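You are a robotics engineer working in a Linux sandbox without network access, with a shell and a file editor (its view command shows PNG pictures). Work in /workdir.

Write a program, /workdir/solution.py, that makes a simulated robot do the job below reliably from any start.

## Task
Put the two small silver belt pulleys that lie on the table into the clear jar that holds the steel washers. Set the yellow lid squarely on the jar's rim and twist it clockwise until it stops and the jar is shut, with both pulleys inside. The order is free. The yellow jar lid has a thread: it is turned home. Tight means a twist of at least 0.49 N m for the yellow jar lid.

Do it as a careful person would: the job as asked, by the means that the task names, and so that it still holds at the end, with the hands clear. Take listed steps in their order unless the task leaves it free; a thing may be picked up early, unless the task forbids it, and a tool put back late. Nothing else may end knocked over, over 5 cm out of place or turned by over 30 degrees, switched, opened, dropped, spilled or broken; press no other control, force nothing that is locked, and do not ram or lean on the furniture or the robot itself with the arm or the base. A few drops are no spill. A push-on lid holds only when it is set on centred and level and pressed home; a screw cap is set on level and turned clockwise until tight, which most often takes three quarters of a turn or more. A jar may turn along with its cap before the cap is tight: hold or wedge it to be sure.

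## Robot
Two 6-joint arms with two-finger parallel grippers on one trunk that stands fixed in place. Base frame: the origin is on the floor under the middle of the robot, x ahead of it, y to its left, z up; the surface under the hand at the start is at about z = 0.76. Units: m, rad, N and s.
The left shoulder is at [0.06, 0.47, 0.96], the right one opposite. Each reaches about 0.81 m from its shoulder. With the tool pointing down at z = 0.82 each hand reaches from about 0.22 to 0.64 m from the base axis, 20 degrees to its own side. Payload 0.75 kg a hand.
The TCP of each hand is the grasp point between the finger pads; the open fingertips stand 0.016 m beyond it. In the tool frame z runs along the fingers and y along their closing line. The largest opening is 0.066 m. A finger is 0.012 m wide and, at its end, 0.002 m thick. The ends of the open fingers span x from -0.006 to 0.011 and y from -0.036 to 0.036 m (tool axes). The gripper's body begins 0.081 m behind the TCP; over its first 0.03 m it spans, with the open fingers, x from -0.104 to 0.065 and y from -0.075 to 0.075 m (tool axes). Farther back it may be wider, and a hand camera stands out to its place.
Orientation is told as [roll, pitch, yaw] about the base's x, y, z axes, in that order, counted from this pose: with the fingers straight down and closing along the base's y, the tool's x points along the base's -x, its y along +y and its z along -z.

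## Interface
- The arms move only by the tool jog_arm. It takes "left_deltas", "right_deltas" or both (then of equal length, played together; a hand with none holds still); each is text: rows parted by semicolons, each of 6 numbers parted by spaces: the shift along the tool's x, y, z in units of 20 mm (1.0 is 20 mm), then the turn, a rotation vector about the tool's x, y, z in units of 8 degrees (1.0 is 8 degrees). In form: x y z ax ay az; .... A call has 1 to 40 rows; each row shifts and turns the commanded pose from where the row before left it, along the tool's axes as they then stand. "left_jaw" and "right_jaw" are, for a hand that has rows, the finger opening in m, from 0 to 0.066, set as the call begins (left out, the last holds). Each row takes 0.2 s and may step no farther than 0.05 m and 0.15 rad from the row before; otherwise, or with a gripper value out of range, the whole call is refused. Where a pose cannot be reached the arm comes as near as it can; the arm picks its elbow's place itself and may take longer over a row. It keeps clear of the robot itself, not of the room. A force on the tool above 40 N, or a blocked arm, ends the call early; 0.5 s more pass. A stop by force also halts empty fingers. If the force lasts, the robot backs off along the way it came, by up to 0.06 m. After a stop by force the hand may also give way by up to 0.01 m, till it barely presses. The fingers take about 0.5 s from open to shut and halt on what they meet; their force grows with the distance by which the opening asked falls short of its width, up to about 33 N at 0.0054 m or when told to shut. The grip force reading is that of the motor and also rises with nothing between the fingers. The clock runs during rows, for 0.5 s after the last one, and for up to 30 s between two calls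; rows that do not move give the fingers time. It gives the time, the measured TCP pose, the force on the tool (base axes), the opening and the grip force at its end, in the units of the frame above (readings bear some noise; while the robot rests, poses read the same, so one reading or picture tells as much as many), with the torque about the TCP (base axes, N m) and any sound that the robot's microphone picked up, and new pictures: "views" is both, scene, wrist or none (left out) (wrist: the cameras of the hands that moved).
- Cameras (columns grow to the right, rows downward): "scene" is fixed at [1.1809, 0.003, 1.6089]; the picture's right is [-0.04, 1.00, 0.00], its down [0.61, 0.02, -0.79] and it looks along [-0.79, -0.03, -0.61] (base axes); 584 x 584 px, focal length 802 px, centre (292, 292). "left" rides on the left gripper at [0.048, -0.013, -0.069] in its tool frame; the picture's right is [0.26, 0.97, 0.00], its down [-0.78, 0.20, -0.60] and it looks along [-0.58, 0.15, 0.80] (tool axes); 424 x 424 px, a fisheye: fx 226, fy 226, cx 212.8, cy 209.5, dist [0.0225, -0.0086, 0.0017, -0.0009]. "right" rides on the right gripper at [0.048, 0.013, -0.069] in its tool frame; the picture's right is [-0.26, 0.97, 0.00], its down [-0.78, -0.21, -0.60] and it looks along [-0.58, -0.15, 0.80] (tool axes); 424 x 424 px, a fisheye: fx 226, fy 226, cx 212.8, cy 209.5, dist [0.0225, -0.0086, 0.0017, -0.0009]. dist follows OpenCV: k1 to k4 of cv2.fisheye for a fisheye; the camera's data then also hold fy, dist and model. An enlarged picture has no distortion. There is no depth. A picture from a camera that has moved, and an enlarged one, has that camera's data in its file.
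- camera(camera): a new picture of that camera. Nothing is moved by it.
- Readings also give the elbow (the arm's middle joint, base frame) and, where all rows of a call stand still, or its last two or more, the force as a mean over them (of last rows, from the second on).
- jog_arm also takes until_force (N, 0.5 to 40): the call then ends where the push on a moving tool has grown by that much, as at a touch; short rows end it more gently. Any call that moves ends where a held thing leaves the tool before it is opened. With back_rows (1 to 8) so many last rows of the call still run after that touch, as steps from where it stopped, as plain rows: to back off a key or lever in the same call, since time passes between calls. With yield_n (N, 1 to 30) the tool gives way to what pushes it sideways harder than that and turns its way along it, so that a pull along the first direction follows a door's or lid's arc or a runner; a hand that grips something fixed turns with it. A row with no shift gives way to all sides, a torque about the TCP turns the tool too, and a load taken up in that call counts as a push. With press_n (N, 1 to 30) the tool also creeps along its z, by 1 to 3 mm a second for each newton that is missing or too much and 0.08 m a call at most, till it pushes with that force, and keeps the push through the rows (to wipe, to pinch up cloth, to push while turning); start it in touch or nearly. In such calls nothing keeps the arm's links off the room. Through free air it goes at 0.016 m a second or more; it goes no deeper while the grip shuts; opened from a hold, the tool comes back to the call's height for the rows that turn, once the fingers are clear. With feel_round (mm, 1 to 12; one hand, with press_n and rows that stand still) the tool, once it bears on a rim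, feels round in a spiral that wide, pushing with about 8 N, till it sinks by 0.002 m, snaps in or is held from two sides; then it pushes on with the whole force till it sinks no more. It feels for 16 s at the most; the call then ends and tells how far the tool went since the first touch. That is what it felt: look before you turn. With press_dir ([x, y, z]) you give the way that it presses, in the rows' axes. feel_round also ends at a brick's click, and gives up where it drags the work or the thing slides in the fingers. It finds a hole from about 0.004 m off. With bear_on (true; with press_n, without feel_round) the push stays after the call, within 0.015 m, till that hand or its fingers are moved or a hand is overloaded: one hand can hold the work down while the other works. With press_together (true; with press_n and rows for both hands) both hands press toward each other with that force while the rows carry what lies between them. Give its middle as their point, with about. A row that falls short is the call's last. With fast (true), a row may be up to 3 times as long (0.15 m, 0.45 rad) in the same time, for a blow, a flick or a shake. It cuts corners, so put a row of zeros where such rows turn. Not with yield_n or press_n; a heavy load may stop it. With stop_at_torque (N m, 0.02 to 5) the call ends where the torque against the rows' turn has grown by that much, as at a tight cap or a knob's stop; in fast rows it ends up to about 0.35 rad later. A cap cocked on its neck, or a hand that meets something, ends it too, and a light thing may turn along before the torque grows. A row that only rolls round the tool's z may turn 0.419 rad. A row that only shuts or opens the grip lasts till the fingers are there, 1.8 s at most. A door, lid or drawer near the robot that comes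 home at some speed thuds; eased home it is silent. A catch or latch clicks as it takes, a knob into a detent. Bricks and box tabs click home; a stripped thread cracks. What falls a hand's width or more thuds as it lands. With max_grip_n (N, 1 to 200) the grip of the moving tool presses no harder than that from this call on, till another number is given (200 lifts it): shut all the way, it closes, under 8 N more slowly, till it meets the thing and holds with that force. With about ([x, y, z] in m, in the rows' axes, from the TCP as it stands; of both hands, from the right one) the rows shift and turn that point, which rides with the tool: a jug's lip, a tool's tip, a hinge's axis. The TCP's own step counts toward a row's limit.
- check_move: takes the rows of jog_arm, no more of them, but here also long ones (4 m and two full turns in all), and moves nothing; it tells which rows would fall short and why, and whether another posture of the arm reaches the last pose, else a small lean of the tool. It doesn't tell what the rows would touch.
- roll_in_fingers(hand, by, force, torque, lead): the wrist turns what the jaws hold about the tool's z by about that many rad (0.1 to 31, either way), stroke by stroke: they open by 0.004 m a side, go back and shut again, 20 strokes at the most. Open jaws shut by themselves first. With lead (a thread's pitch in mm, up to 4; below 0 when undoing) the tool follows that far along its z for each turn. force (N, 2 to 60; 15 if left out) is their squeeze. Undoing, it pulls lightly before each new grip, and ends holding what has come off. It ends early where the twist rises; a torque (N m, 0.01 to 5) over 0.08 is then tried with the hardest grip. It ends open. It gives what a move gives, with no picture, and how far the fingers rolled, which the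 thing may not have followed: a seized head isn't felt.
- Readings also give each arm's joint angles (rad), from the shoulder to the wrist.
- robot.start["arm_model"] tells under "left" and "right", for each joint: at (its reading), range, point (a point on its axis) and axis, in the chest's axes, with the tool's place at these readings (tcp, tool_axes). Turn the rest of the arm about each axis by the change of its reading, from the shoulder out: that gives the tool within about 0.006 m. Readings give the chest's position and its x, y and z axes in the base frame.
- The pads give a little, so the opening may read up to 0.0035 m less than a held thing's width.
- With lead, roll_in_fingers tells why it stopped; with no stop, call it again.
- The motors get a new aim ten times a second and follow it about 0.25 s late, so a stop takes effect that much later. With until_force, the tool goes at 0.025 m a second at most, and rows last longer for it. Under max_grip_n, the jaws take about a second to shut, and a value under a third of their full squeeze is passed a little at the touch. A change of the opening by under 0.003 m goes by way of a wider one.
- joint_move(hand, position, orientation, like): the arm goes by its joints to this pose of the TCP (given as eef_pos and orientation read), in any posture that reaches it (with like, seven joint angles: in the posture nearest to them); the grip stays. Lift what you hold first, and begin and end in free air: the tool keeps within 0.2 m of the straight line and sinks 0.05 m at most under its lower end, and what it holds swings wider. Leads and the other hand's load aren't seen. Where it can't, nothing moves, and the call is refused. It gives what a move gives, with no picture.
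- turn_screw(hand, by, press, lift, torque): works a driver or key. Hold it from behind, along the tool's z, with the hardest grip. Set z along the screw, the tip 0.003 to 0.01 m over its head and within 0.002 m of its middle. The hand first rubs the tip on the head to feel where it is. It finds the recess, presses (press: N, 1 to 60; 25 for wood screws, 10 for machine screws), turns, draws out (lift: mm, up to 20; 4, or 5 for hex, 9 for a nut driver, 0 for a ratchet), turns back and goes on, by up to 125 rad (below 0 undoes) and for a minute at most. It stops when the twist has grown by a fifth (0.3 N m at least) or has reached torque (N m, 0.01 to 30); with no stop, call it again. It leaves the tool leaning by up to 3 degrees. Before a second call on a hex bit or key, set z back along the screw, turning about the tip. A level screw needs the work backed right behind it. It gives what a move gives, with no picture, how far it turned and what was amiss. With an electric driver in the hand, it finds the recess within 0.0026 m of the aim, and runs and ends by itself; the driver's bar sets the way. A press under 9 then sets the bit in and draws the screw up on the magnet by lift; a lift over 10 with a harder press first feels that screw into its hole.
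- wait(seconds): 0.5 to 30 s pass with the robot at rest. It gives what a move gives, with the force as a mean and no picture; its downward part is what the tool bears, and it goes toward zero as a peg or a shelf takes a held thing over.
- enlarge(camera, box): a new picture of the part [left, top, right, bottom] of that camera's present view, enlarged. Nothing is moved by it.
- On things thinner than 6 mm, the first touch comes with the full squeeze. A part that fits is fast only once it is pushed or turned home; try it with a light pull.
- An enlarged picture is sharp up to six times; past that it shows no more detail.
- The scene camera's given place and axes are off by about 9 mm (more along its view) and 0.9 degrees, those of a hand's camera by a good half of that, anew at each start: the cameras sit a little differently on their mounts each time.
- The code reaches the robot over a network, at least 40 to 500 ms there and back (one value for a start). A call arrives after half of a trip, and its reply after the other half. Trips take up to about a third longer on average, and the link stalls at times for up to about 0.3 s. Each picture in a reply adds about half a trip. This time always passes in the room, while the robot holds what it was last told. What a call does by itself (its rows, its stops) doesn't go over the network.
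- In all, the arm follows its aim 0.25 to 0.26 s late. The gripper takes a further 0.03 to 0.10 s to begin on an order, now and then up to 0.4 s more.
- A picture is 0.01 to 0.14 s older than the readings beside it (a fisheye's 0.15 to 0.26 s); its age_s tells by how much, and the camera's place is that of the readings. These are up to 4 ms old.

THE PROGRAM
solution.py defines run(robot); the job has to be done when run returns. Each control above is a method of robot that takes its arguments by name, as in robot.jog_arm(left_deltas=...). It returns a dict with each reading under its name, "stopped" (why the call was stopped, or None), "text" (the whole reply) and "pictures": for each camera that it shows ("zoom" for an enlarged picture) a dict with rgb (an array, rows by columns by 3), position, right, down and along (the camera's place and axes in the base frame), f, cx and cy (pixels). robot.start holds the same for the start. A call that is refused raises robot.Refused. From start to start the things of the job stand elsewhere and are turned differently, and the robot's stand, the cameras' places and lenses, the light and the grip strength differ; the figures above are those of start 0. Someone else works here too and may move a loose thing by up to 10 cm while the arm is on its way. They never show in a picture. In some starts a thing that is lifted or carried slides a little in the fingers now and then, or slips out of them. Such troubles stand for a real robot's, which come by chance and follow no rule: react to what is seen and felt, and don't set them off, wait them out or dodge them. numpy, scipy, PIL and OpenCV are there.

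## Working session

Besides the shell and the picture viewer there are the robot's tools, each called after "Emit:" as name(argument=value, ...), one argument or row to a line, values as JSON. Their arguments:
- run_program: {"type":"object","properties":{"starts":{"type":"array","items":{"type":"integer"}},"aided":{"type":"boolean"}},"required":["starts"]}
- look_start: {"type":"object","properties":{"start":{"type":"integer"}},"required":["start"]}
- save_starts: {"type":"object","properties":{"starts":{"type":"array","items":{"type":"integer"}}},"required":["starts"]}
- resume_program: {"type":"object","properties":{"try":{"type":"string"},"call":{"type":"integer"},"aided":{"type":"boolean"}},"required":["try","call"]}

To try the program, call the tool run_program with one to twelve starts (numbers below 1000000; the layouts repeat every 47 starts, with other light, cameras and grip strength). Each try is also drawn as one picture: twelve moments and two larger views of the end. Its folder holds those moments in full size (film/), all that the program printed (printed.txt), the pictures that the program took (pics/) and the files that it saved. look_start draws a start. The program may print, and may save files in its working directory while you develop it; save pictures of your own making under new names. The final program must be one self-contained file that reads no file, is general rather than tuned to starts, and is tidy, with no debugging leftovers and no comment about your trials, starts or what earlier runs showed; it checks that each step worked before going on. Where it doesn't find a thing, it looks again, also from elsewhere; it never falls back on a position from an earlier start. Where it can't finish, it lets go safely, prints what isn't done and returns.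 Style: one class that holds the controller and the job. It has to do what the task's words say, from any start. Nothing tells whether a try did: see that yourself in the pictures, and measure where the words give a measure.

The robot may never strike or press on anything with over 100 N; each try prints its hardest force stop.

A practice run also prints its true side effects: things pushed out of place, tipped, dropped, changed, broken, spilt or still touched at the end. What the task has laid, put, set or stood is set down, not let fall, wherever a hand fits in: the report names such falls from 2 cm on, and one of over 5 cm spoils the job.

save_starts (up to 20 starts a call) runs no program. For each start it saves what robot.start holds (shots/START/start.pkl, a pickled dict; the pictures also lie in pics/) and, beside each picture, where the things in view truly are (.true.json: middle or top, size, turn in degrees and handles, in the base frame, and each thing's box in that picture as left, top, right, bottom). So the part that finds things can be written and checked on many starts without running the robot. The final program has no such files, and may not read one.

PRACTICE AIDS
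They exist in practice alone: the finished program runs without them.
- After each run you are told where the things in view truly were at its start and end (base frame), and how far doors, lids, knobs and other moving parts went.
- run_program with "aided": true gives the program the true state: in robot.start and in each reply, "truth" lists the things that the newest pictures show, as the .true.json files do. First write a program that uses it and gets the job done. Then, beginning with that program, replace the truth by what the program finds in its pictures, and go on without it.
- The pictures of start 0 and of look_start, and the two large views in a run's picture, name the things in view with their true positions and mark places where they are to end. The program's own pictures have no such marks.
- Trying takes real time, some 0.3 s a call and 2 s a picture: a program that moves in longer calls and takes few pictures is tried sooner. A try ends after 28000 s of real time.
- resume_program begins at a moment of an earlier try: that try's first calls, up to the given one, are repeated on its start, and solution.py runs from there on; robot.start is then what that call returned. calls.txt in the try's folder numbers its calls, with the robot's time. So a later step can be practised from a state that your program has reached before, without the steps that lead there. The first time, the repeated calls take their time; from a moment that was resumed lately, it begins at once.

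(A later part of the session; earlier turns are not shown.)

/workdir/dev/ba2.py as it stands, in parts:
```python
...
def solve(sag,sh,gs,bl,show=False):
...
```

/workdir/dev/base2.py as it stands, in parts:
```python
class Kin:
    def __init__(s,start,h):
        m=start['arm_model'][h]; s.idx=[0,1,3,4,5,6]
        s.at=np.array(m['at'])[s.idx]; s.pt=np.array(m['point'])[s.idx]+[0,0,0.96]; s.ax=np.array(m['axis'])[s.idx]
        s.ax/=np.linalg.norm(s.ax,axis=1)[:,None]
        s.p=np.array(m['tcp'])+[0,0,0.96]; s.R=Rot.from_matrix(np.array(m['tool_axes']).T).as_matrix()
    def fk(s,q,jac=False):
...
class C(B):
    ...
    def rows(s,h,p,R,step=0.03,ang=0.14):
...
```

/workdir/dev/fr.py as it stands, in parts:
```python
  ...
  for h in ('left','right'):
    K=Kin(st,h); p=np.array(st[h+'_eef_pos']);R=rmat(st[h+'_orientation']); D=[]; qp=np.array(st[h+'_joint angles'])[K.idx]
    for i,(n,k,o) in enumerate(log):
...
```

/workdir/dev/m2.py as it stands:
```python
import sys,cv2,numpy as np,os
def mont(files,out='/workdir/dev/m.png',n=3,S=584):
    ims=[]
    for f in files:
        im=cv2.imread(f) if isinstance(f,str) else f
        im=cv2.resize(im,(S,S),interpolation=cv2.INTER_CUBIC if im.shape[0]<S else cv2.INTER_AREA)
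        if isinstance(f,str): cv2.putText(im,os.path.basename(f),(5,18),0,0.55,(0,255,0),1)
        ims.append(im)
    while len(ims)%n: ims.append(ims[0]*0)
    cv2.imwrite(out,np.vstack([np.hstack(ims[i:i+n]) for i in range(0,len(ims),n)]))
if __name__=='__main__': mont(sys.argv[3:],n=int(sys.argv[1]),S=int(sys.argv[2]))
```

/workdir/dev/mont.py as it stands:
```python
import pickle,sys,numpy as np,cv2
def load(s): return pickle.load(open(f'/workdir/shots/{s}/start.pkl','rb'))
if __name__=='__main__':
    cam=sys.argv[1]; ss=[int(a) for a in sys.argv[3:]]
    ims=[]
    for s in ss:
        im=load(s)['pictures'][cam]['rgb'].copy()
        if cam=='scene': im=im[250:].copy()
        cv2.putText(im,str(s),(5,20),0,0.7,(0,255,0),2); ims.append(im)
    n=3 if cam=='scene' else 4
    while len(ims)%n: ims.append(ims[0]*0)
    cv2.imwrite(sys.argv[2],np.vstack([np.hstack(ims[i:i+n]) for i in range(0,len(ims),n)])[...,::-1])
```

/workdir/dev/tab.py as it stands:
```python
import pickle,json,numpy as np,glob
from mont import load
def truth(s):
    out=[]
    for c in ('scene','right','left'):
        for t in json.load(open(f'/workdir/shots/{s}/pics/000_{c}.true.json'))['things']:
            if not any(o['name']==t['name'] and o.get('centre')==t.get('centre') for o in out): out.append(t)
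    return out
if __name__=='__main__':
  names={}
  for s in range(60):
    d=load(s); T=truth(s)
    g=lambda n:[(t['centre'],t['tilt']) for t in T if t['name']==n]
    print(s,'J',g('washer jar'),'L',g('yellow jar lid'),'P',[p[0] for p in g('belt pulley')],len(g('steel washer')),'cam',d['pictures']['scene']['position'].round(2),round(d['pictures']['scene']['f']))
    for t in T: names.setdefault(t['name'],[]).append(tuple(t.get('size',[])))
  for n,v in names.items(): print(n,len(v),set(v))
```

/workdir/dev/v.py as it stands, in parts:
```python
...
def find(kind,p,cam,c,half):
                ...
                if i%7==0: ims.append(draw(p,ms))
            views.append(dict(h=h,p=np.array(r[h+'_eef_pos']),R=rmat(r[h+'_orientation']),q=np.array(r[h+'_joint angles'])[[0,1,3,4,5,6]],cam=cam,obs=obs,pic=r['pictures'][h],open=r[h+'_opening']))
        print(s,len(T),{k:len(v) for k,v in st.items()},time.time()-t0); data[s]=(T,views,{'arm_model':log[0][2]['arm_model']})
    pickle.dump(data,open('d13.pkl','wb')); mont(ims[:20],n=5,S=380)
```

```bash
cd /workdir/dev && cat > job.py <<'E'
"""Puts two belt pulleys into the jar of washers and screws its yellow lid tight."""
import itertools
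import warnings

import cv2
import numpy as np
from scipy.ndimage import gaussian_filter1d
from scipy.optimize import least_squares
from scipy.spatial.transform import Rotation

HANDS = ("left", "right")
PULLEYS = ("first pulley", "second pulley")
UP = np.array([0.0, 0.0, 1.0])
FINGERS_DOWN = np.diag([-1.0, 1.0, -1.0])
TABLE = 0.76
CRUISE = TABLE + 0.145       # TCP height at which a hand and its load clear the jar
DECK = (0.2, 0.84)           # front and top of the robot's own deck
OPEN = 0.066
JOINTS = [0, 1, 3, 4, 5, 6]  # the joints of the arm model that move
WRIST_TO_TCP = 0.2
WRIST_REACH = 0.568          # farther out the elbow is so straight that friction trips the force stop
SLANT_REACH = 0.68           # level distance from the shoulder with the fingers leaning outward
PLUMB_REACH = 0.54           # ... with the fingers straight down
LEVEL_REACH = 0.74           # ... with the fingers level

# Radius and height of each kind of thing.
SIZE = {"pulley": (0.009, 0.016), "lid": (0.027, 0.030),
        "jar": (0.029, 0.096), "capped jar": (0.029, 0.102)}
# What the cameras measure of it (top disc, whole lid, yellow neck ring, ring and lid):
# radius, and lowest and highest level above the thing's foot.
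OUTLINE = {"pulley": (0.00907, 0.016, 0.016), "lid": (0.0266, 0.0002, 0.0296),
           "jar": (0.0251, 0.0657, 0.0657), "capped jar": (0.0266, 0.0643, 0.1015)}
# How far below its top a thing is held, and at which z of the tool.
HOLD = {"pulley": (0.007, 0.011), "lid": (0.011, 0.006),
        "jar": (0.011, 0.006), "capped jar": (0.012, 0.005)}
# Straight edges of a shut finger as its hand's camera sees them: both ends (tool frame), samples.
FINGER_EDGES = [((0.00887, 0.00278, 0.01405), (0.01500, 0.01625, -0.01640), 14),
                ((0.00655, -0.00002, 0.01585), (0.00072, -0.00009, 0.01570), 5),
                ((-0.00233, 0.00020, 0.01260), (-0.02609, 0.00690, -0.05307), 16)]
# Expected size of an arm's errors: joint zeros, base shift, shift and turn of the camera mount.
ARM_DOUBT = [0.013, 0.007, 0.008, 0.04, 0.035, 0.06] + [0.006] * 3 + [0.004] * 3 + [0.006] * 3


def turn(vector):
    return cv2.Rodrigues(np.asarray(vector, float))[0]


def turn_vector(matrix):
    return Rotation.from_matrix(matrix).as_rotvec()


def attitude(heading, lean):
    """Tool axes with a level closing line and the fingers leaning from the plumb toward heading."""
    return turn(UP * heading) @ turn([0, -lean, 0]) @ FINGERS_DOWN


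def apart(a, b):
    return np.linalg.norm((np.asarray(a) - b)[..., :2], axis=-1)


def unit(vectors):
    return vectors / (np.linalg.norm(vectors, axis=-1, keepdims=True) + 1e-12)


def lens_gain(picture, angle):
    return 1 + sum(k * angle ** (2 * i + 2) for i, k in enumerate(picture["dist"]))


def project(picture, camera, points):
    """Pixels at which a camera (place, axes) sees the points."""
    local = (points - camera[0]) @ camera[1]
    if picture.get("model") == "fisheye":
        aside = np.hypot(local[..., 0], local[..., 1]) + 1e-12
        angle = np.arctan2(aside, local[..., 2]).clip(0, 1.6)
        scale = angle * lens_gain(picture, angle) / aside
    else:
        scale = 1 / np.maximum(local[..., 2], 1e-3)
    focal = [picture["f"], picture.get("fy", picture["f"])]
    return local[..., :2] * scale[..., None] * focal + [picture["cx"] - 0.5, picture["cy"] - 0.5]


def sight_line(picture, camera, pixel):
    focal = [picture["f"], picture.get("fy", picture["f"])]
    flat = (pixel + 0.5 - [picture["cx"], picture["cy"]]) / focal
    if picture.get("model") == "fisheye":
        angle = np.linalg.norm(flat)
        flat = unit(flat) * np.tan(angle / lens_gain(picture, angle))
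    return camera[1] @ unit(np.r_[flat, 1])


def given_camera(picture):
    axes = np.array([picture["right"], picture["down"], picture["along"]], float).T
    return np.array(picture["position"], float), Rotation.from_matrix(axes).as_matrix()


def sample(image, pixels):
    return cv2.remap(image.astype(np.float32), pixels.astype(np.float32), None, cv2.INTER_LINEAR)


def disc(radius, hole=-1):
    size = int(radius)
    distance = np.hypot(*np.mgrid[-size:size + 1, -size:size + 1])
    return ((distance <= radius) & (distance > hole)).astype(np.uint8)


def mean_over(image, shape):
    return cv2.filter2D(image.astype(np.float32), -1, shape / np.float32(shape.sum()))


def yellowness(image):
    red, green, blue = np.moveaxis(image.astype(np.float32), -1, 0)
    return (green - blue - 0.7 * np.abs(red - green)) / (green + blue + 30)


class JarJob:
    """Controller and job. One Kalman filter holds the errors of both arms and the places of the
    things; each look through a hand's camera refines it. A step that fails raises RuntimeError."""

    def __init__(self, robot):
        self.robot = robot
        self.reading = robot.start
        self.kind = {"jar": "jar", "lid": "lid", PULLEYS[0]: "pulley", PULLEYS[1]: "pulley"}
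        self.part = {hand: np.arange(15) + 15 * i for i, hand in enumerate(HANDS)}
        self.part.update({name: np.arange(3) + 30 + 3 * i for i, name in enumerate(self.kind)})
        self.state = np.zeros(42)
        self.cov = np.diag(np.r_[ARM_DOUBT, ARM_DOUBT, np.ones(12)] ** 2)
        self.standing = []   # things whose place on the table is known
        self.surveyed = set()
        self.arm, self.shoulder, self.mount, self.joints, self.command = {}, {}, {}, {}, {}
        self.side = {hand: np.zeros(6, int) for hand in HANDS}
        self.trim = {hand: np.zeros((2, 6)) for hand in HANDS}
        self.held = dict.fromkeys(HANDS)
        for hand in HANDS:
            model, chest = robot.start["arm_model"][hand], np.array(robot.start["chest position"])
            arm = {key: np.array(model[key], float)[JOINTS] for key in ("at", "range", "point", "axis")}
            arm.update(point=arm["point"] + chest, axis=unit(arm["axis"]), tcp=model["tcp"] + chest,
                       axes=Rotation.from_matrix(np.transpose(model["tool_axes"])).as_matrix())
            self.arm[hand], self.shoulder[hand] = arm, arm["point"][1]
            pos, rot = self.command[hand] = self.read_pose(hand)
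            place, axes = given_camera(robot.start["pictures"][hand])
            self.mount[hand] = rot.T @ (place - pos), rot.T @ axes
        self.take_in(robot.start)

    # ---- kinematics ----

    def forward(self, hand, joints):
        """Place, axes and Jacobian of the tool."""
        arm, rot, shift, axes, points = self.arm[hand], np.eye(3), np.zeros(3), [], []
        for axis, point, angle in zip(arm["axis"], arm["point"], joints - arm["at"]):
            axes.append(rot @ axis)
            points.append(rot @ point + shift)
            rot = rot @ turn(axis * angle)
            shift = points[-1] - rot @ point
        pos = rot @ arm["tcp"] + shift
        return pos, rot @ arm["axes"], np.hstack([np.cross(axes, pos - points), axes]).T

    def inverse(self, hand, pos, rot, joints):
        for _ in range(40):
            at, axes, jacobian = self.forward(hand, joints)
            miss = np.r_[pos - at, turn_vector(rot @ axes.T)]
            if np.abs(miss).max() < 1e-6:
                break
            step = np.linalg.solve(jacobian.T @ jacobian + 1e-6 * np.eye(6), jacobian.T @ miss)
            joints = joints + step / max(1, np.abs(step).max() / 0.4)
        return joints

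    def read_pose(self, hand):
        rot = Rotation.from_euler("xyz", self.reading[hand + "_orientation"]).as_matrix()
        return np.array(self.reading[hand + "_eef_pos"], float), rot @ FINGERS_DOWN

    def tool(self, hand, errors=None):
        """Where the tool truly is."""
        errors = self.value(hand) if errors is None else errors
        pos, rot, _ = self.forward(hand, self.joints[hand] + errors[:6])
        return pos + errors[6:9], rot

    def lens(self, hand, slip):
        """The hand's camera in the tool frame."""
        return self.mount[hand][0] + slip[:3], turn(slip[3:]) @ self.mount[hand][1]

    def camera(self, hand, errors=None):
        errors = self.value(hand) if errors is None else errors
        (pos, rot), (place, axes) = self.tool(hand, errors), self.lens(hand, errors[9:])
        return pos + rot @ place, rot @ axes

    def joints_for(self, hand, pos, rot, near):
        """The joint readings at which the tool truly has this pose."""
        errors = self.value(hand)
        return self.inverse(hand, pos - errors[6:9], rot, near + errors[:6]) - errors[:6]

    def bearing(self, hand, pos):
        away = pos - self.shoulder[hand]
        return np.arctan2(away[1], away[0])

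    def posture(self, hand, pos, rot, pitch=1.3):
        """Joint readings for a pose, elbow up, or None if it is out of easy reach."""
        arm = self.arm[hand]
        if np.linalg.norm(pos - WRIST_TO_TCP * rot[:, 2] - self.shoulder[hand]) > WRIST_REACH:
            return None
        near = np.array([self.bearing(hand, pos) * arm["axis"][0, 2], 0.6, 1.1, 0, pitch, 0])
        joints = self.joints_for(hand, pos, rot, near)
        joints[5] = (joints[5] + np.pi) % (2 * np.pi) - np.pi
        room = np.minimum(joints - arm["range"][:, 0], arm["range"][:, 1] - joints).min()
        return joints if room > 0.06 and abs(joints[3]) < 1.2 and joints[4] / pitch > 0.2 else None

    # ---- motion ----

    def take_in(self, reply):
        self.reading = reply
        for hand in HANDS:
            near = np.array(reply[hand + "_joint angles"], float)[JOINTS]
            self.joints[hand] = self.inverse(hand, *self.read_pose(hand), near)

    def jog(self, hand, poses=(), rest=0, jaw=None, **options):
        """Leads the commanded pose through the poses and then rests for some rows."""
        rows, (pos, rot) = [], self.command[hand]
        for next_pos, next_rot in poses:
            shift, swing = next_pos - pos, turn_vector(rot.T @ next_rot)
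            count = int(max(np.linalg.norm(shift) / 0.049, np.linalg.norm(swing) / 0.149)) + 1
            for i in range(count):
                axes = rot @ turn(swing * i / count)
                rows.append(np.r_[axes.T @ shift / 0.02, np.degrees(swing) / 8] / count)
            pos, rot = next_pos, next_rot
        rows += [np.zeros(6)] * rest
        self.command[hand] = pos, rot
        if jaw is not None:
            options[hand + "_jaw"] = jaw
        for batch in np.array_split(rows, (len(rows) + 39) // 40):
            options[hand + "_deltas"] = "; ".join(" ".join("%.5f" % v for v in row) for row in batch)
            self.take_in(self.robot.jog_arm(**options))
            if self.reading["stopped"]:
                self.command[hand] = self.read_pose(hand)
                raise RuntimeError(self.reading["stopped"])

    def lead(self, hand, pos):
        """How far each joint's command must lead to overcome friction, on its present side."""
        lift = 0.006 + 0.072 * apart(pos, self.shoulder[hand])
        leads = np.array([[-0.003, -lift, -0.015, -0.003, -0.004, -0.003],
                          [0.003, -0.002, 0.002, 0.003, 0.004, 0.003]]) + self.trim[hand]
        return leads[self.side[hand], np.arange(6)]

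    def move(self, hand, pos, rot=None, step=0.025, roll=0.0, free=True, **options):
        """Goes straight to a true pose; roll is the part of the turn that the last joint makes.
        What is left of a move through free air corrects the friction leads."""
        start, axes = self.tool(hand)
        rot = axes @ turn(UP * roll) if rot is None else rot
        swing = turn_vector(axes.T @ rot @ turn(-UP * roll))
        count = int(max(np.linalg.norm(pos - start) / step, (np.linalg.norm(swing) + abs(roll)) / 0.12)) + 1
        joints = latest = first = self.joints[hand]
        poses = []
        for share in np.arange(1, count + 1) / count:
            at = start + (pos - start) * share
            joints = self.joints_for(hand, at, axes @ turn(swing * share) @ turn(UP * roll * share), joints)
            going = np.abs(joints - latest) > 0.0007
            self.side[hand] = np.where(going, joints > latest, self.side[hand])
            latest = np.where(going, joints, latest)
            poses.append(self.forward(hand, joints + self.lead(hand, at))[:2])
        self.jog(hand, poses, rest=2, **options)
        if free:
            left = np.where(latest != first, joints - self.joints[hand], 0)
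            self.trim[hand][self.side[hand], np.arange(6)] += 0.7 * left.clip(-0.01, 0.01)
            self.trim[hand] = self.trim[hand].clip(-0.02, 0.02)

    def settle(self, hand, pos, rot, tolerance, **options):
        for _ in range(4):
            self.move(hand, pos, rot, step=0.012, **options)
            if np.linalg.norm((self.tool(hand)[0] - pos) * [1, 1, 0.4]) < tolerance:
                break

    def rise(self, hand, height=CRUISE):
        pos = self.tool(hand)[0]
        if pos[2] < height - 0.006:
            self.move(hand, np.r_[pos[:2], height], step=0.015)

    def travel(self, hand, pos, rot, **options):
        """Goes over everything on the table to a pose at cruising height or above."""
        goal = self.posture(hand, pos, rot)
        if goal is None:
            raise RuntimeError("the %s hand can't reach far enough" % hand)
        self.rise(hand)
        self.move(hand, pos, rot, step=0.03, roll=self.roll_to(hand, goal[5]), **options)

    def roll_to(self, hand, angle):
        """The turn about the tool's z that brings the last joint to this reading."""
        arm = self.arm[hand]
        return (angle - self.joints[hand][5]) * np.sign(arm["axis"][5] @ arm["axes"][:, 2])

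    def swing_to(self, hand, joints):
        """Changes the posture in free air, which also tells the commanded pose anew."""
        pos, rot, _ = self.forward(hand, joints)
        with warnings.catch_warnings():
            warnings.simplefilter("ignore")
            angles = Rotation.from_matrix(rot @ FINGERS_DOWN).as_euler("xyz")
        self.take_in(self.robot.joint_move(hand=hand, position=pos.tolist(), orientation=angles.tolist(),
                                           like=np.insert(joints, 2, 0).tolist()))
        self.command[hand] = self.read_pose(hand) if self.reading["stopped"] else (pos, rot)
        if self.reading["stopped"]:
            raise RuntimeError(self.reading["stopped"])

    def park(self, hand):
        pos = self.shoulder[hand] + [0.25, 0, 0.1]
        if np.linalg.norm(self.tool(hand)[0] - pos) > 0.04:
            self.rise(hand, CRUISE + 0.04)
            self.swing_to(hand, self.posture(hand, pos, attitude(0, 0.3)))

    # ---- the filter ----

    def value(self, name):
        return self.state[self.part[name]]

    def assume(self, name, foot, doubt=(0.03, 0.03, 0.0003)):
        """Forgets where a thing was and takes it to be about here."""
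        index = self.part[name]
        self.state[index] = foot
        self.cov[index], self.cov[:, index] = 0, 0
        self.cov[index, index] = np.square(doubt)

    def absorb(self, index, misfit):
        """Iterated Kalman update by a whitened misfit; refuses one that contradicts the state."""
        prior, cov = self.state[index], self.cov[np.ix_(index, index)]
        guess = prior
        for _ in range(3):
            miss = misfit(guess)
            slope = np.array([misfit(guess + nudge) - miss for nudge in 1e-5 * np.eye(len(index))]).T / 1e-5
            surprise = slope @ (guess - prior) - miss
            weight = np.linalg.inv(slope @ cov @ slope.T + np.eye(len(miss)))
            guess = prior + cov @ slope.T @ weight @ surprise
        if surprise @ weight @ surprise > 45:
            return False
        cross = self.cov[:, index] @ slope.T
        self.state = self.state + cross @ weight @ surprise
        self.cov = self.cov - cross @ weight @ cross.T
        self.cov = (self.cov + self.cov.T) / 2
        return True

    # ---- vision ----

    def fit_mount(self, hand, pictures):
        """Finds how the camera sits on the hand from the edges of the open fingers."""
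        edges = 0
        for picture in pictures:
            image = cv2.GaussianBlur(np.log(picture["rgb"].astype(np.float32) + 15), (0, 0), 1)
            down, right = np.gradient(image, axis=(0, 1))
            tensor = np.stack([right * right, 2 * right * down, down * down], -1).sum(2)
            strength = np.sqrt(tensor[..., 0] + tensor[..., 2]) + 0.03
            edges += tensor / (strength * cv2.dilate(strength, disc(2)) * len(pictures))[..., None]
        finger = np.vstack([np.linspace(*edge) for edge in FINGER_EDGES]) + [0, OPEN / 2, 0]
        along = np.vstack([[np.subtract(end, start)] * count for start, end, count in FINGER_EDGES])
        points, along = (np.vstack([half, half * [1, -1, 1]]) for half in (finger, along))
        lens = self.mount[hand]
        tangent = unit(project(pictures[0], lens, points + 0.01 * along) - project(pictures[0], lens, points))
        normal = tangent[:, ::-1] * [1, -1]
        across, lengthwise = (v[:, [0, 0, 1]] * v[:, [0, 1, 1]] for v in (normal, tangent))

        def pixels(slip):
            return project(pictures[0], self.lens(hand, slip), points)

        shifts = np.mgrid[-14:15, -14:15, -14:15].reshape(3, -1).T * 0.001
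        seen = sample(cv2.GaussianBlur(edges, (0, 0), 1.2), project(pictures[0], lens, points - shifts[:, None]))
        slip = np.r_[shifts[(seen * (across - lengthwise)).sum((1, 2)).argmax()], 0, 0, 0]
        for width in (4, 3, 2):
            lines = pixels(slip)[:, None] + np.linspace(-width, width, 81)[:, None] * normal[:, None]
            response = gaussian_filter1d((sample(edges, lines) * across[:, None]).sum(2), 20 / width)
            best = response.argmax(1)
            found = lines[np.arange(len(best)), best]
            good = (best > 0) & (best < 80) & (response.max(1) > 0.1)
            fit = least_squares(lambda s: np.r_[2 * ((pixels(s) - found) * normal).sum(1)[good], s / ARM_DOUBT[9:]],
                                slip, loss="cauchy", x_scale=0.001)
            slip = fit.x
        if (np.abs(fit.fun[:-6]) < 2).sum() > 0.7 * len(points):
            index = self.part[hand][9:]
            self.state[index] = slip
            self.cov[np.ix_(index, index)] = 2 * np.linalg.inv(fit.jac.T @ fit.jac + 1e4 * np.eye(6))

    @staticmethod
    def silhouette(kind, picture, camera, foot):
        """Evenly spaced points round a thing's outline, relative to its foot."""
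        radius, low, high = OUTLINE[kind]
        angle = np.linspace(0, 2 * np.pi, 120, endpoint=False)
        model = np.vstack([np.c_[radius * np.cos(angle), radius * np.sin(angle), np.full(120, level)]
                           for level in np.unique([low, high])])
        pixels = project(picture, camera, foot + model)
        hull = cv2.convexHull(pixels.astype(np.float32), returnPoints=False)[:, 0]
        hull = np.r_[hull, hull[0]]
        way = np.r_[0, np.cumsum(np.linalg.norm(np.diff(pixels[hull], axis=0), axis=1))]
        stops = np.linspace(0, way[-1], 60, endpoint=False)
        return np.stack([np.interp(stops, way, column) for column in model[hull].T], 1)

    def search(self, kind, picture, camera, centre, reach):
        """Rough places within reach of centre where a thing of this kind may stand, best first."""
        if kind in ("lid", "capped jar"):
            return self.search_lid(kind, picture, camera, centre, reach)
        steps = np.arange(-reach, reach, 0.001)
        feet = centre + np.stack(np.broadcast_arrays(steps[:, None], steps, 0), -1)
        plan = sample(picture["rgb"], project(picture, camera, feet + UP * OUTLINE[kind][1]))
        if kind == "jar":
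            yellow = yellowness(cv2.GaussianBlur(plan, (0, 0), 0.8))
            line = ((cv2.morphologyEx(yellow, cv2.MORPH_TOPHAT, disc(6)) - 0.03) / 0.1).clip(0, 1) * (yellow > 0.08)
            score = np.max([mean_over(line, disc(r + 1.5, r - 1.5)) for r in (23, 25, 27)], 0)
            score -= mean_over(line, disc(17))
        else:
            white = cv2.morphologyEx(np.log(plan.min(2) + 25), cv2.MORPH_TOPHAT, np.ones((31, 31)))
            white = ((white - 0.2) / 0.5).clip(0, 2)
            score = mean_over(white * (plan.min(2) > 0.72 * plan.max(2)), disc(8.5, 3))
            score -= 3 * mean_over(white, disc(26, 16))
        found = []
        while score.max() > 0.25 and len(found) < 12:
            found.append(feet[np.unravel_index(score.argmax(), score.shape)])
            score[apart(feet, found[-1]) < 0.02] = 0
        return found

    def search_lid(self, kind, picture, camera, centre, reach):
        middle = centre + UP * np.mean(OUTLINE[kind][1:])
        distance = np.linalg.norm(middle - camera[0])
        yellow = (yellowness(cv2.GaussianBlur(picture["rgb"], (0, 0), 1)) > 0.27).astype(np.uint8)
        yellow = cv2.morphologyEx(yellow, cv2.MORPH_OPEN, disc(picture["f"] * 0.005 / distance))
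        _, _, stats, middles = cv2.connectedComponentsWithStats(yellow)
        found = []
        for area, pixel in zip(stats[1:, cv2.CC_STAT_AREA], middles[1:]):
            line = sight_line(picture, camera, pixel)
            length = (middle - camera[0])[2] / line[2] if line[2] < -0.3 else distance
            foot = centre + camera[0] + line * length - middle
            if np.linalg.norm(foot - centre) < reach:
                rim = project(picture, camera, foot + self.silhouette(kind, picture, camera, foot))
                filled = area / max(cv2.contourArea(rim.astype(np.float32)), 1)
                if 0.35 < filled < 1.6:
                    found.append((abs(filled - 1), foot))
        return [foot for _, foot in sorted(found, key=lambda entry: entry[0])]

    def trace(self, kind, picture, camera, foot):
        """Finds a thing's outline near this place: model points, their pixels and outward normals.
        None where the picture doesn't show that shape."""
        points = self.silhouette(kind, picture, camera, foot)
        expected = project(picture, camera, foot + points)
        spokes = expected - expected.mean(0)
        size = np.linalg.norm(spokes, axis=1).mean()
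        normal = unit(np.roll(expected, -1, 0) - np.roll(expected, 1, 0))[:, ::-1] * [1, -1]
        normal *= np.sign((normal * spokes).sum())
        terms = np.c_[np.ones(len(points)), spokes]
        basis = (terms[:, :, None] * normal[:, None]).reshape(-1, 6)
        stiffness = np.diag(np.array([size, size, 0.02, 0.02, 0.02, 0.02]) ** -2.0)
        noise, warp = np.hypot(0.5, 0.008 * size), np.zeros(6)
        for width in (0.35 * size + 2, 0.12 * size + 2, 0.06 * size + 2):
            offsets = np.arange(-width - 0.15 * size, width + 0.15 * size, 0.2)
            lines = (expected + terms @ warp.reshape(3, 2))[:, None] + offsets[:, None] * normal[:, None]
            colours = sample(picture["rgb"], lines)
            level = colours.min(2) if kind == "pulley" else colours[..., 1] - colours[..., 2]
            order, blur = (2, max(0.22 * size, 4)) if kind == "jar" else (1, 5)
            response = -2 * blur ** order * gaussian_filter1d(level, blur, order=order, mode="nearest")
            if kind in ("lid", "capped jar"):
                response *= ((0.34 - np.roll(yellowness(colours), -20, 1)) / 0.12).clip(0, 1)
            lines, response = lines[:, np.abs(offsets) < width], response[:, np.abs(offsets) < width]
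            best, strength = response.argmax(1), response.max(1)
            found = lines[np.arange(len(best)), best]
            good = (best > 0) & (best < response.shape[1] - 1) & (strength > max(5, np.median(strength) / 5))
            good &= ((found > 4) & (found < np.array(picture["rgb"].shape[1::-1]) - 5)).all(1)
            miss = ((found - expected) * normal).sum(1)
            for slack in np.geomspace(width, noise, 8):
                weight = good / (1 + ((miss - basis @ warp) / slack) ** 2) ** 2 / noise ** 2
                warp = np.linalg.solve(basis.T * weight @ basis + stiffness, basis.T * weight @ miss)
        good &= np.abs(miss - basis @ warp) < 2 * noise
        if good.mean() < 0.55 or np.abs(warp[2:]).max() > 0.2 or size < 6:
            return None
        return points[good], found[good], normal[good]

    def measure(self, hand, name, picture, foot, moved=False):
        """Refines the filter by a thing's outline in a hand's picture; moved lets it be anywhere."""
        traced = self.trace(self.kind[name], picture, self.camera(hand), foot)
        if traced is None:
            return False
        points, found, normal = traced
        spokes, ones = found - found.mean(0), np.ones(len(found))
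        size = np.linalg.norm(spokes, axis=1).mean()
        shared = np.c_[0.4 * ones, normal * np.hypot(0.3, 0.00025 * size / OUTLINE[self.kind[name]][0])]
        noise = np.diag(ones * (0.6 ** 2 + (0.012 * size) ** 2)) + shared @ shared.T
        whiten = np.linalg.inv(np.linalg.cholesky(noise))
        basis = np.c_[ones, normal, normal * spokes, normal * spokes[:, ::-1]]
        whiten = np.linalg.qr(whiten @ basis)[0].T @ whiten

        def misfit(guess):
            pixels = project(picture, self.camera(hand, guess[:15]), guess[15:] + points)
            return whiten @ ((pixels - found) * normal).sum(1)

        before = self.state.copy(), self.cov.copy()
        if moved:
            self.assume(name, foot)
        if self.absorb(np.r_[self.part[hand], self.part[name]], misfit):
            return True
        self.state, self.cov = before
        return False

    def enlarge(self, source, kind, picture, camera, foot):
        rim = project(picture, camera, foot + self.silhouette(kind, picture, camera, foot))
        full = picture["rgb"].shape[0]
        half = int(np.clip(0.8 * np.ptp(rim, axis=0).max(), full / 12, full / 4))
        left, top = (int(v) - half for v in rim.mean(0).clip(half, full - half))
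        box = [left, top, left + 2 * half, top + 2 * half]
        return self.robot.enlarge(camera=source, box=box)["pictures"]["zoom"]

    def candidates(self, name, picture, camera, centre, reach):
        """Places for a thing, leaving out the other pulley and whatever shines inside the jar."""
        places = self.search(self.kind[name], picture, camera, centre, reach)
        if name in PULLEYS:
            for other in set(PULLEYS) & set(self.standing) - {name}:
                gap = min(0.03, apart(self.value(other), self.value(name)) / 2) if name in self.standing else 0.015
                places = [foot for foot in places if apart(foot, self.value(other)) > gap]
            if "jar" in self.standing:
                places = [foot for foot in places
                          if apart(foot + np.outer([0, 0.02], unit(camera[0] - foot)), self.value("jar")).min() > 0.028]
        return places

    def overview(self, names):
        """Looks for things through the scene camera; tells which it didn't find."""
        picture = self.robot.camera(camera="scene")["pictures"]["scene"]
        camera = given_camera(picture)
        line = camera[1][:, 2]
        centre = camera[0] + line * (TABLE - camera[0][2]) / line[2]
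        for name in names:
            known = [self.value(other) for other in self.standing]
            centre, reach = (np.mean(known, 0), 0.55) if known else (centre, 0.9)
            for foot in self.candidates(name, picture, camera, centre, reach):
                if foot[0] > DECK[0] and min(apart(foot, self.shoulder[hand]) for hand in HANDS) < 0.8:
                    close_up = self.enlarge("scene", self.kind[name], picture, camera, foot)
                    if self.trace(self.kind[name], close_up, camera, foot) is not None:
                        self.assume(name, foot)
                        self.standing.append(name)
                        break
        return [name for name in names if name not in self.standing]

    def look(self, hand, target=None):
        """Measures all things that a hand's camera shows, the target closely; tells which it saw."""
        picture = self.robot.camera(camera=hand)["pictures"][hand]
        index = self.part[hand][:9]
        self.cov[index, index] += np.square([0.0002] * 3 + [0.001] * 3 + [0.0002] * 3)
        seen = set()
        for name in sorted(self.standing, key=lambda other: (other in PULLEYS, other != target)):
            camera, last = self.camera(hand), self.value(name)
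            if name != target and apart(last, camera[0]) > 1.3 * (camera[0][2] - TABLE):
                continue
            places = self.candidates(name, picture, camera, last, 0.14)
            for foot in sorted(places, key=lambda place: apart(place, last))[:3]:
                view = self.enlarge(hand, self.kind[name], picture, camera, foot) if name == target else picture
                elsewhere = name == target or apart(foot, last) > 0.015
                if self.measure(hand, name, view, foot) or elsewhere and self.measure(hand, name, view, foot, True):
                    seen.add(name)
                    break
        return seen

    # ---- handling ----

    def clearance(self, pos, rot, opening, ignore):
        """The gap that the hand leaves to the things and to the deck, coming down to this pose."""
        share = np.linspace(0, 1, 9)[:, None]
        points = [(1 - share) * [-0.004 + 0.015 * u, side * (opening / 2 + 0.003 * v), 0.016]
                  + share * [-0.036 + 0.06 * u, side * (opening / 2 + 0.042 * v), -0.081]
                  for u, v, side in itertools.product((0, 0.5, 1), (0, 1), (-1, 1))]
        points.append(np.mgrid[-0.104:0.065:8j, -0.075:0.075:7j, -0.11:-0.081:2j].reshape(3, -1).T)
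        points.append(np.mgrid[0.03:0.07:3j, -0.033:0.033:4j, -0.07:-0.055:2j].reshape(3, -1).T)
        points = pos + np.vstack(points) @ rot.T
        gaps = [np.maximum(points[:, 0] - DECK[0], points[:, 2] - DECK[1]).min()]
        for name in set(self.standing) - set(ignore):
            radius, height = SIZE[self.kind[name]]
            gaps.append(np.maximum(apart(points, self.value(name)) - radius, points[:, 2] - TABLE - height).min())
        return min(gaps)

    def grip_place(self, name, foot, rot):
        """Where the TCP is when it holds a thing that stands at foot."""
        below, depth = HOLD[self.kind[name]]
        height = SIZE[self.kind[name]][1] - below + 0.005 * np.linalg.norm(rot[:2, 2])
        return foot + UP * height - depth * rot[:, 2]

    def plan_grip(self, hand, name, opening, goal=None):
        """Tool axes with which a thing can be taken without touching others, and put at goal."""
        feet = [self.value(name)] + ([] if goal is None else [goal])
        bearing = self.bearing(hand, max(feet, key=lambda foot: apart(foot, self.shoulder[hand])))
        options = []
        for spin, lean in itertools.product(np.radians(range(-120, 121, 15)), np.radians(range(-20, 56, 5))):
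            rot = attitude(bearing + spin, lean)
            places = [self.grip_place(name, foot, rot) for foot in feet]
            gap = min(self.clearance(pos, rot, opening, ignore) for pos, ignore in zip(places, ([name], [name, "jar"])))
            options.append((abs(lean) + 0.15 * abs(spin) + 60 * max(0, 0.014 - gap), rot, places))
        for _, rot, places in sorted(options, key=lambda option: option[0]):
            places += [np.r_[pos[:2], CRUISE + 0.02] for pos in places]
            if all(self.posture(hand, pos, rot) is not None for pos in places[::-1]):
                return rot
        raise RuntimeError("the %s is out of the %s hand's reach" % (name, hand))

    def look_from_above(self, hand, place, target=None, height=CRUISE, aside=0.0, spin=0.0):
        """Looks at a place on the table from the most upright pose in reach."""
        bearing = self.bearing(hand, place)
        for lean in np.radians(range(0, 61, 5)):
            rot = attitude(bearing, lean)
            pos = place - rot[:, 2] * (height - TABLE - 0.04) + rot[:, 1] * aside
            pos, rot = np.r_[pos[:2], height], rot @ turn(UP * spin)
            if self.posture(hand, pos, rot) is not None:
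                self.travel(hand, pos, rot)
                return self.look(hand, target)
        return set()

    def engage(self, hand, name):
        """Clears the way for a hand; at its first use, learns its errors from several views."""
        self.park(self.other(hand))
        if hand not in self.surveyed:
            for height, aside, spin in ((0.09, 0, 0), (0.03, 0.04, 0.9), (0.01, -0.04, -0.9)):
                self.look_from_above(hand, self.value(name), name, CRUISE + height, aside, spin)
            self.surveyed.add(hand)

    @staticmethod
    def other(hand):
        return HANDS[hand == HANDS[0]]

    def nearest_hand(self, *places):
        return min(HANDS, key=lambda hand: apart(places, self.shoulder[hand]).max())

    def require_sight(self, hand, name, shift):
        """Looks at a thing closely; it must be there, within shift of where it was."""
        last = self.value(name)
        if name not in self.look(hand, name):
            self.standing.remove(name)
            raise RuntimeError("lost sight of the " + name)
        if apart(self.value(name), last) > shift:
            raise RuntimeError("the %s has moved" % name)

    def require_grip(self, hand, width):
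        if not width - 0.008 < self.reading[hand + "_opening"] < width + 0.004:
            raise RuntimeError("the %s hand has no proper grip" % hand)

    def take(self, hand, name, rot, opening):
        """Comes down on a thing, looking twice on the way, and grips it."""
        self.travel(hand, np.r_[self.grip_place(name, self.value(name), rot)[:2], CRUISE], rot, jaw=opening)
        self.move(hand, self.grip_place(name, self.value(name), rot) + 0.036 * UP, rot, step=0.02)
        self.require_sight(hand, name, 0.01)
        pos = self.grip_place(name, self.value(name), rot)
        self.settle(hand, pos + 0.026 * UP, rot, 0.0015)
        self.settle(hand, pos, rot, 0.0008)
        self.jog(hand, rest=5, jaw=0.0)
        pos, rot = self.tool(hand)
        self.held[hand] = name, rot.T @ (self.value(name) - pos), rot
        self.standing.remove(name)

    def fetch(self, hand, name, goal=None):
        opening = 0.04 if name in PULLEYS else OPEN
        self.engage(hand, name)
        if name not in self.look_from_above(hand, self.value(name), name):
            self.standing.remove(name)
            raise RuntimeError("lost sight of the " + name)
        self.take(hand, name, self.plan_grip(hand, name, opening, goal), opening)
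        self.require_grip(hand, 2 * OUTLINE[self.kind[name]][0])

    def let_go(self, hand, opening):
        self.jog(hand, rest=5, jaw=opening)
        self.held[hand] = None

    # ---- the job ----

    def stow(self, name):
        hand = self.nearest_hand(self.value(name), self.value("jar"))
        self.fetch(hand, name)
        if "jar" not in self.look_from_above(hand, self.value("jar"), "jar"):
            raise RuntimeError("lost sight of the jar")
        middle = self.held[hand][1] + self.held[hand][2].T @ UP * 0.008
        for lean in np.radians(range(0, 61, 5)):
            rot = attitude(self.bearing(hand, self.value("jar")), lean)
            offset = UP * (0.093 + 0.008 * np.sin(lean)) + 0.005 * rot[:, 2] * [1, 1, 0] - rot @ middle
            if self.posture(hand, np.r_[(self.value("jar") + offset)[:2], CRUISE + 0.02], rot) is not None:
                break
        self.travel(hand, np.r_[(self.value("jar") + offset)[:2], CRUISE], rot)
        self.require_sight(hand, "jar", 0.01)
        self.settle(hand, self.value("jar") + offset + 0.02 * UP, rot, 0.0015)
        self.move(hand, self.value("jar") + offset, rot, step=0.006, free=False)
        self.require_grip(hand, 0.018)
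        self.let_go(hand, 0.022)
        self.rise(hand)

    def cap(self):
        hand = self.nearest_hand(self.value("lid"), self.value("jar"))
        self.fetch(hand, "lid", self.value("jar") + 0.072 * UP)
        _, foot, rot = self.held[hand]
        self.travel(hand, np.r_[(self.value("jar") - 0.04 * rot[:, 0])[:2], CRUISE], rot)
        self.require_sight(hand, "jar", 0.2)
        seat = self.value("jar") + 0.072 * UP - rot @ foot
        self.settle(hand, seat + 0.040 * UP, rot, 0.0015)
        self.settle(hand, seat + 0.029 * UP, rot, 0.0005)
        self.robot.camera(camera=hand)
        self.move(hand, seat + 0.016 * UP, rot, step=0.003, free=False)
        self.move(hand, seat - 0.002 * UP, rot, step=0.005, free=False)
        self.let_go(hand, OPEN)
        self.kind["jar"] = "capped jar"
        self.assume("jar", self.value("jar"), (0.005, 0.005, 0.001))
        self.rise(hand)

    def run(self):
        for hand in HANDS:
            self.park(hand)
            self.fit_mount(hand, [self.robot.start["pictures"][hand], self.robot.camera(camera=hand)["pictures"][hand]])
        self.overview(["lid", "jar", *PULLEYS])
        for name in PULLEYS:
            self.stow(name)
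        self.cap()


def run(robot):
    JarJob(robot).run()
E
cat > t_start.py <<'E'
import sys,time,numpy as np,cv2
from job import *
from mont import load
from tab import truth
np.set_printoptions(precision=1,suppress=True,linewidth=200)
class Fake:
    def __init__(s,d): s.start=d; s.n=0
    def camera(s,camera): return s.start
    def enlarge(s,camera,box):
        p=dict(s.start['pictures'][camera]); k=3; s.n+=1
        p['rgb']=cv2.resize(p['rgb'][box[1]:box[3],box[0]:box[2]],None,fx=k,fy=k,interpolation=cv2.INTER_CUBIC); p['f']*=k; p['cx']=(p['cx']-box[0])*k; p['cy']=(p['cy']-box[1])*k
        return {'pictures':{'zoom':p}}
ms=[]
for s in range(60):
    f=Fake(load(s)); j=JarJob(f); t=time.time(); miss=j.overview(['lid','jar',*PULLEYS]); T=truth(s); e=[]
    for n in j.standing:
        c=[t['centre'] for t in T if t['name']=={'lid':'yellow jar lid','jar':'washer jar'}.get(n,'belt pulley')]
        e.append(apart(c,j.value(n)).min()*1000 if c else -1)
    t=time.time()-t
    if len(sys.argv)>1:
        for h in HANDS: j.fit_mount(h,[f.start['pictures'][h]]); ms.append(j.value(h)[9:]*1000)
    if miss or max(e)>35 or f.n>4: print(s,miss,np.array(e),f.n,round(t,1))
if ms: ms=np.array(ms); print((ms[:,0]==0).sum(),ms.mean(0),ms.std(0),np.abs(ms).max(0))
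E
time python3 t_start.py m
```

```text
0 ['lid'] [12.2 16.1 13.8] 3 2.2
7 ['second pulley'] [-1.  18.5 19.6] 12 1.7
15 ['lid'] [6.9 9.1 8. ] 4 2.0
18 [] [48.3 42.2 31.  34.3] 4 1.8
24 [] [-1.  47.9 36.2 41.7] 4 1.8
25 ['jar'] [-1.   8.8  7.7] 3 1.4
30 ['lid'] [18.6 17.9 18.2] 3 1.8
51 [] [-1.  16.2 16.3 19.1] 6 1.8
0 [ 0.6  0.2 -1.5 -0.7 -0.1 -0. ] [4.2 2.8 5.7 5.5 4.9 5.4] [11.   7.7 14.7 16.2 12.3 17. ]
real	2m3.017s
user	1m53.985s
sys	0m10.698s
```

```bash
cd /workdir/dev && cat > z2.py <<'E'
from job import *
from mont import load
from tab import truth
from m2 import mont
ims=[]
for s,n in ((0,'yellow jar lid'),(15,'yellow jar lid'),(30,'yellow jar lid'),(25,'washer jar'),(7,'belt pulley')):
    p=load(s)['pictures']['scene']
    for t in truth(s):
        if t['name']==n:
            u=project(p,given_camera(p),np.array(t['centre'])).astype(int).clip(50,534); im=p['rgb'][u[1]-50:u[1]+50,u[0]-50:u[0]+50]; y=yellowness(cv2.GaussianBlur(im,(0,0),1))
            ims+=[im[...,::-1],np.dstack([(y>.2)*255,(y>.27)*255,(y*400).clip(0,255)]).astype(np.uint8)]; print(s,im[45,50],y[45,50])
mont(ims,n=6,S=300)
E
python3 z2.py
```

```text
0 [212 182 113] 0.14769231
15 [50 35 27] -0.027173912
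30 [233 197 103] 0.20848486
25 [112 100  77] 0.084037565
7 [65 54 48] -0.025563907
7 [72 59 49] 0.0066176513
```

View /workdir/dev/m.png

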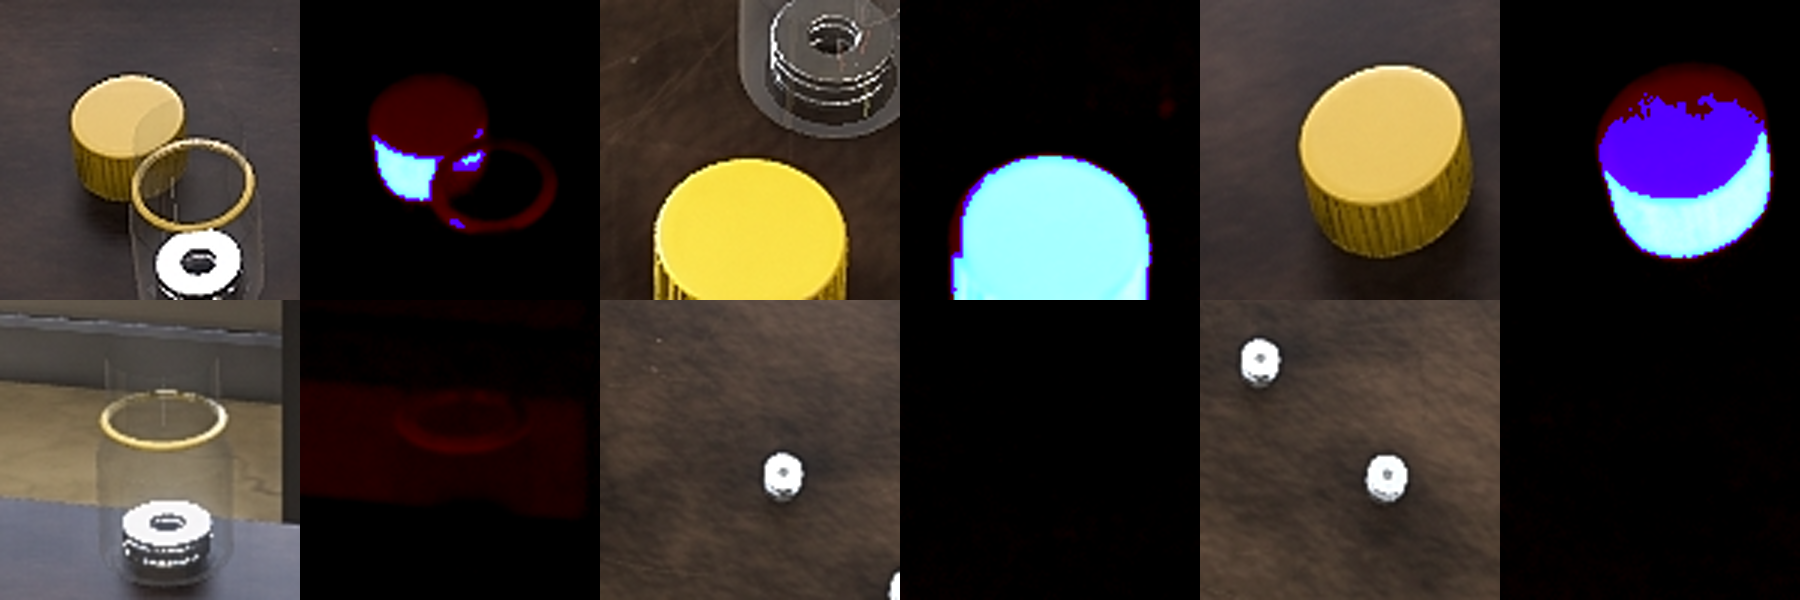

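```bash
cd /workdir/dev && python3 - <<'E'
s=open('job.py').read()
a=s.index("        yellow = (yellowness(cv2.GaussianBlur(picture[\"rgb\"], (0, 0), 1)) > 0.27)"); b=s.index("    def trace(")
s=s[:a]+'''        yellow = yellowness(cv2.GaussianBlur(picture["rgb"], (0, 0), 1))
        yellow = cv2.morphologyEx(yellow, cv2.MORPH_OPEN, disc(picture["f"] * 0.005 / distance))
        found = []
        for level in (0.3, 0.2, 0.1):
            _, _, stats, middles = cv2.connectedComponentsWithStats((yellow > level).astype(np.uint8))
            for area, pixel in zip(stats[1:, cv2.CC_STAT_AREA], middles[1:]):
                line = sight_line(picture, camera, pixel)
                length = (middle - camera[0])[2] / line[2] if camera[0][2] > middle[2] + 0.04 else distance
                foot = centre + camera[0] + line * length - middle
                if length > 0 and np.linalg.norm(foot - centre) < reach:
                    rim = project(picture, camera, foot + self.silhouette(kind, picture, camera, foot))
                    filled = area / max(cv2.contourArea(rim.astype(np.float32)), 1)
                    if 0.4 < filled < 1.6:
                        found.append((abs(filled - 1), foot))
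        found = [foot for _, foot in sorted(found, key=lambda entry: entry[0])]
        return [foot for i, foot in enumerate(found) if all(apart(foot, better) > 0.03 for better in found[:i])]

'''+s[b:]
s=s.replace('''                response *= ((0.34 - np.roll(yellowness(colours), -20, 1)) / 0.12).clip(0, 1)
''','''                inside, outside = (np.roll(yellowness(colours), steps, 1) for steps in (18, -18))
                response *= (3 - 4 * outside / np.maximum(inside, 0.05)).clip(0, 1)
''')
s=s.replace("[0.006] * 3 + [0.004] * 3 + [0.006] * 3","[0.006] * 3 + [0.0045, 0.003, 0.006] + [0.006] * 3").replace("np.mgrid[-14:15, -14:15, -14:15].reshape(3, -1).T * 0.001","np.mgrid[-15:16, -10:11, -20:21].reshape(3, -1).T * 0.001")
open('job.py','w').write(s)
E
cat > wrap.py <<'E'


import pickle, traceback
np.set_printoptions(precision=4, suppress=True, linewidth=250)
LOGF = open('trace.txt', 'w')
def note(*a): print(*a, file=LOGF, flush=True)
class Proxy:
    def __init__(s, robot):
        s.r = robot; s.start = robot.start; s.Refused = robot.Refused; s.log = [('start', {}, s.strip(robot.start))]; s.truth = robot.start.get('truth')
    def strip(s, o):
        o = dict(o); o['pictures'] = {c: dict(p, rgb=cv2.imencode('.png', p['rgb'])[1]) for c, p in o.get('pictures', {}).items()}; return o
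    def __getattr__(s, n):
        def f(**k):
            o = getattr(s.r, n)(**k); s.log.append((n, k, s.strip(o)))
            if o.get('truth'): s.truth = o['truth']
            t = [l for l in o['text'].split('\n') if not l.startswith(('time', 'left_', 'right_', 'chest')) and 'joints allow' not in l]
            if t and n not in ('camera', 'enlarge'): note('   ##', len(s.log) - 1, t)
            return o
        return f
class Traced(JarJob):
    depth = 0
    def tag(s): return '%3d %5.1f' % (len(s.robot.log) - 1, s.reading['time'])
    def tr(s, names=('yellow jar lid', 'washer jar', 'belt pulley'), cam='scene'):
        if s.robot.start.get('truth'):
            o = s.robot.camera(camera=cam)
            note('      TRUTH', *['%s %s y%d t%d |' % (t['name'].split()[-1], t['centre'], t['yaw'], t['tilt']) for t in sorted(o['truth'], key=lambda t: t['name']) if t['name'] in names])
    def st(s, h):
        r = s.reading; p, R = s.tool(h)
        return '%s z%s F%s T%s o%.4f' % (p, np.round(np.degrees(R[:2, 2]), 1), r[h + '_wrist_force'], r[h + '_wrist_torque'], r[h + '_opening'])
    def move(s, hand, pos, rot=None, **k):
        try: return JarJob.move(s, hand, pos, rot, **k)
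        finally: note(s.tag(), '   mv', hand[0], 'err', np.round((s.tool(hand)[0] - pos) * 1000, 1), s.st(hand))
    def measure(s, hand, name, picture, foot, moved=False):
        b = s.value(name) - s.tool(hand)[0]; ok = JarJob.measure(s, hand, name, picture, foot, moved)
        note(s.tag(), '   see', hand[0], name, 'fish' if 'model' in picture else 'zoom', 'MOVED' * moved, ok, s.value(name), 'rel', np.round((s.value(name) - s.tool(hand)[0] - b) * 1000, 1)); return ok
def traced(n):
    def f(s, *a, **k):
        note(s.tag(), '>', n, *[x for x in a if isinstance(x, (str, float, list)) and len(str(x)) < 80 or isinstance(x, np.ndarray) and x.ndim == 1])
        try: r = getattr(JarJob, n)(s, *a, **k)
        except Exception as e: note(s.tag(), '!!', n, repr(e)); raise
        if n == 'plan_grip': note('      plan z', r[:, 2], 'x', r[:, 0])
        if n in ('overview', 'discover'): note('      missing', r, {x: s.value(x) for x in s.standing})
        if n == 'engage': note('      errors', np.round(s.value(a[0]) * 1000))
        if n in ('take', 'let_go'): note('      ', s.st(a[0]))
        if n in TRUTH_AFTER: s.tr()
        return r
    return f
TRUTH_AFTER = ('take', 'let_go', 'thread', 'hold_jar', 'tighten', 'shift', 'recover')
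for n in 'stow cap fetch take let_go engage overview discover locate plan_grip park thread tighten hold_jar shift recover set_down screw'.split():
    if hasattr(JarJob, n): setattr(Traced, n, traced(n))
def run(robot):
    p = Proxy(robot); j = Traced(p)
    try:
        j.run(); extra(j)
    except Exception:
        note(traceback.format_exc()); print(traceback.format_exc()[-400:])
    finally: pickle.dump(p.log, open('log.pkl', 'wb'))
def extra(j): pass
E
cat > x1.py <<'E'
def extra(j):
    hand=j.nearest_hand(j.value('jar'))
    if apart(j.value('jar'),j.shoulder[hand])>0.55: return
    j.engage(hand,'jar'); j.look_from_above(hand,j.value('jar'),'jar',CRUISE+.01)
    rot=attitude(j.bearing(hand,j.value('jar')),0)@turn(-UP*2.85)
    j.take(hand,'jar',rot,OPEN); pos,rot=j.tool(hand)
    j.move(hand,pos-UP*0.010,rot,step=0.004,free=False); j.tr()
    for i in range(16):
        p,R=j.command[hand]; j.jog(hand,[(p,R@turn(UP*0.35))]); note(j.tag(),'turn',i*20+20,j.st(hand))
        if i%2: j.tr(('yellow jar lid','washer jar'))
    j.move(hand,j.tool(hand)[0]+UP*0.0005,free=False); j.let_go(hand,OPEN); j.rise(hand)
E
cat job.py wrap.py x1.py > ../solution.py
```

```text
(no output)
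```

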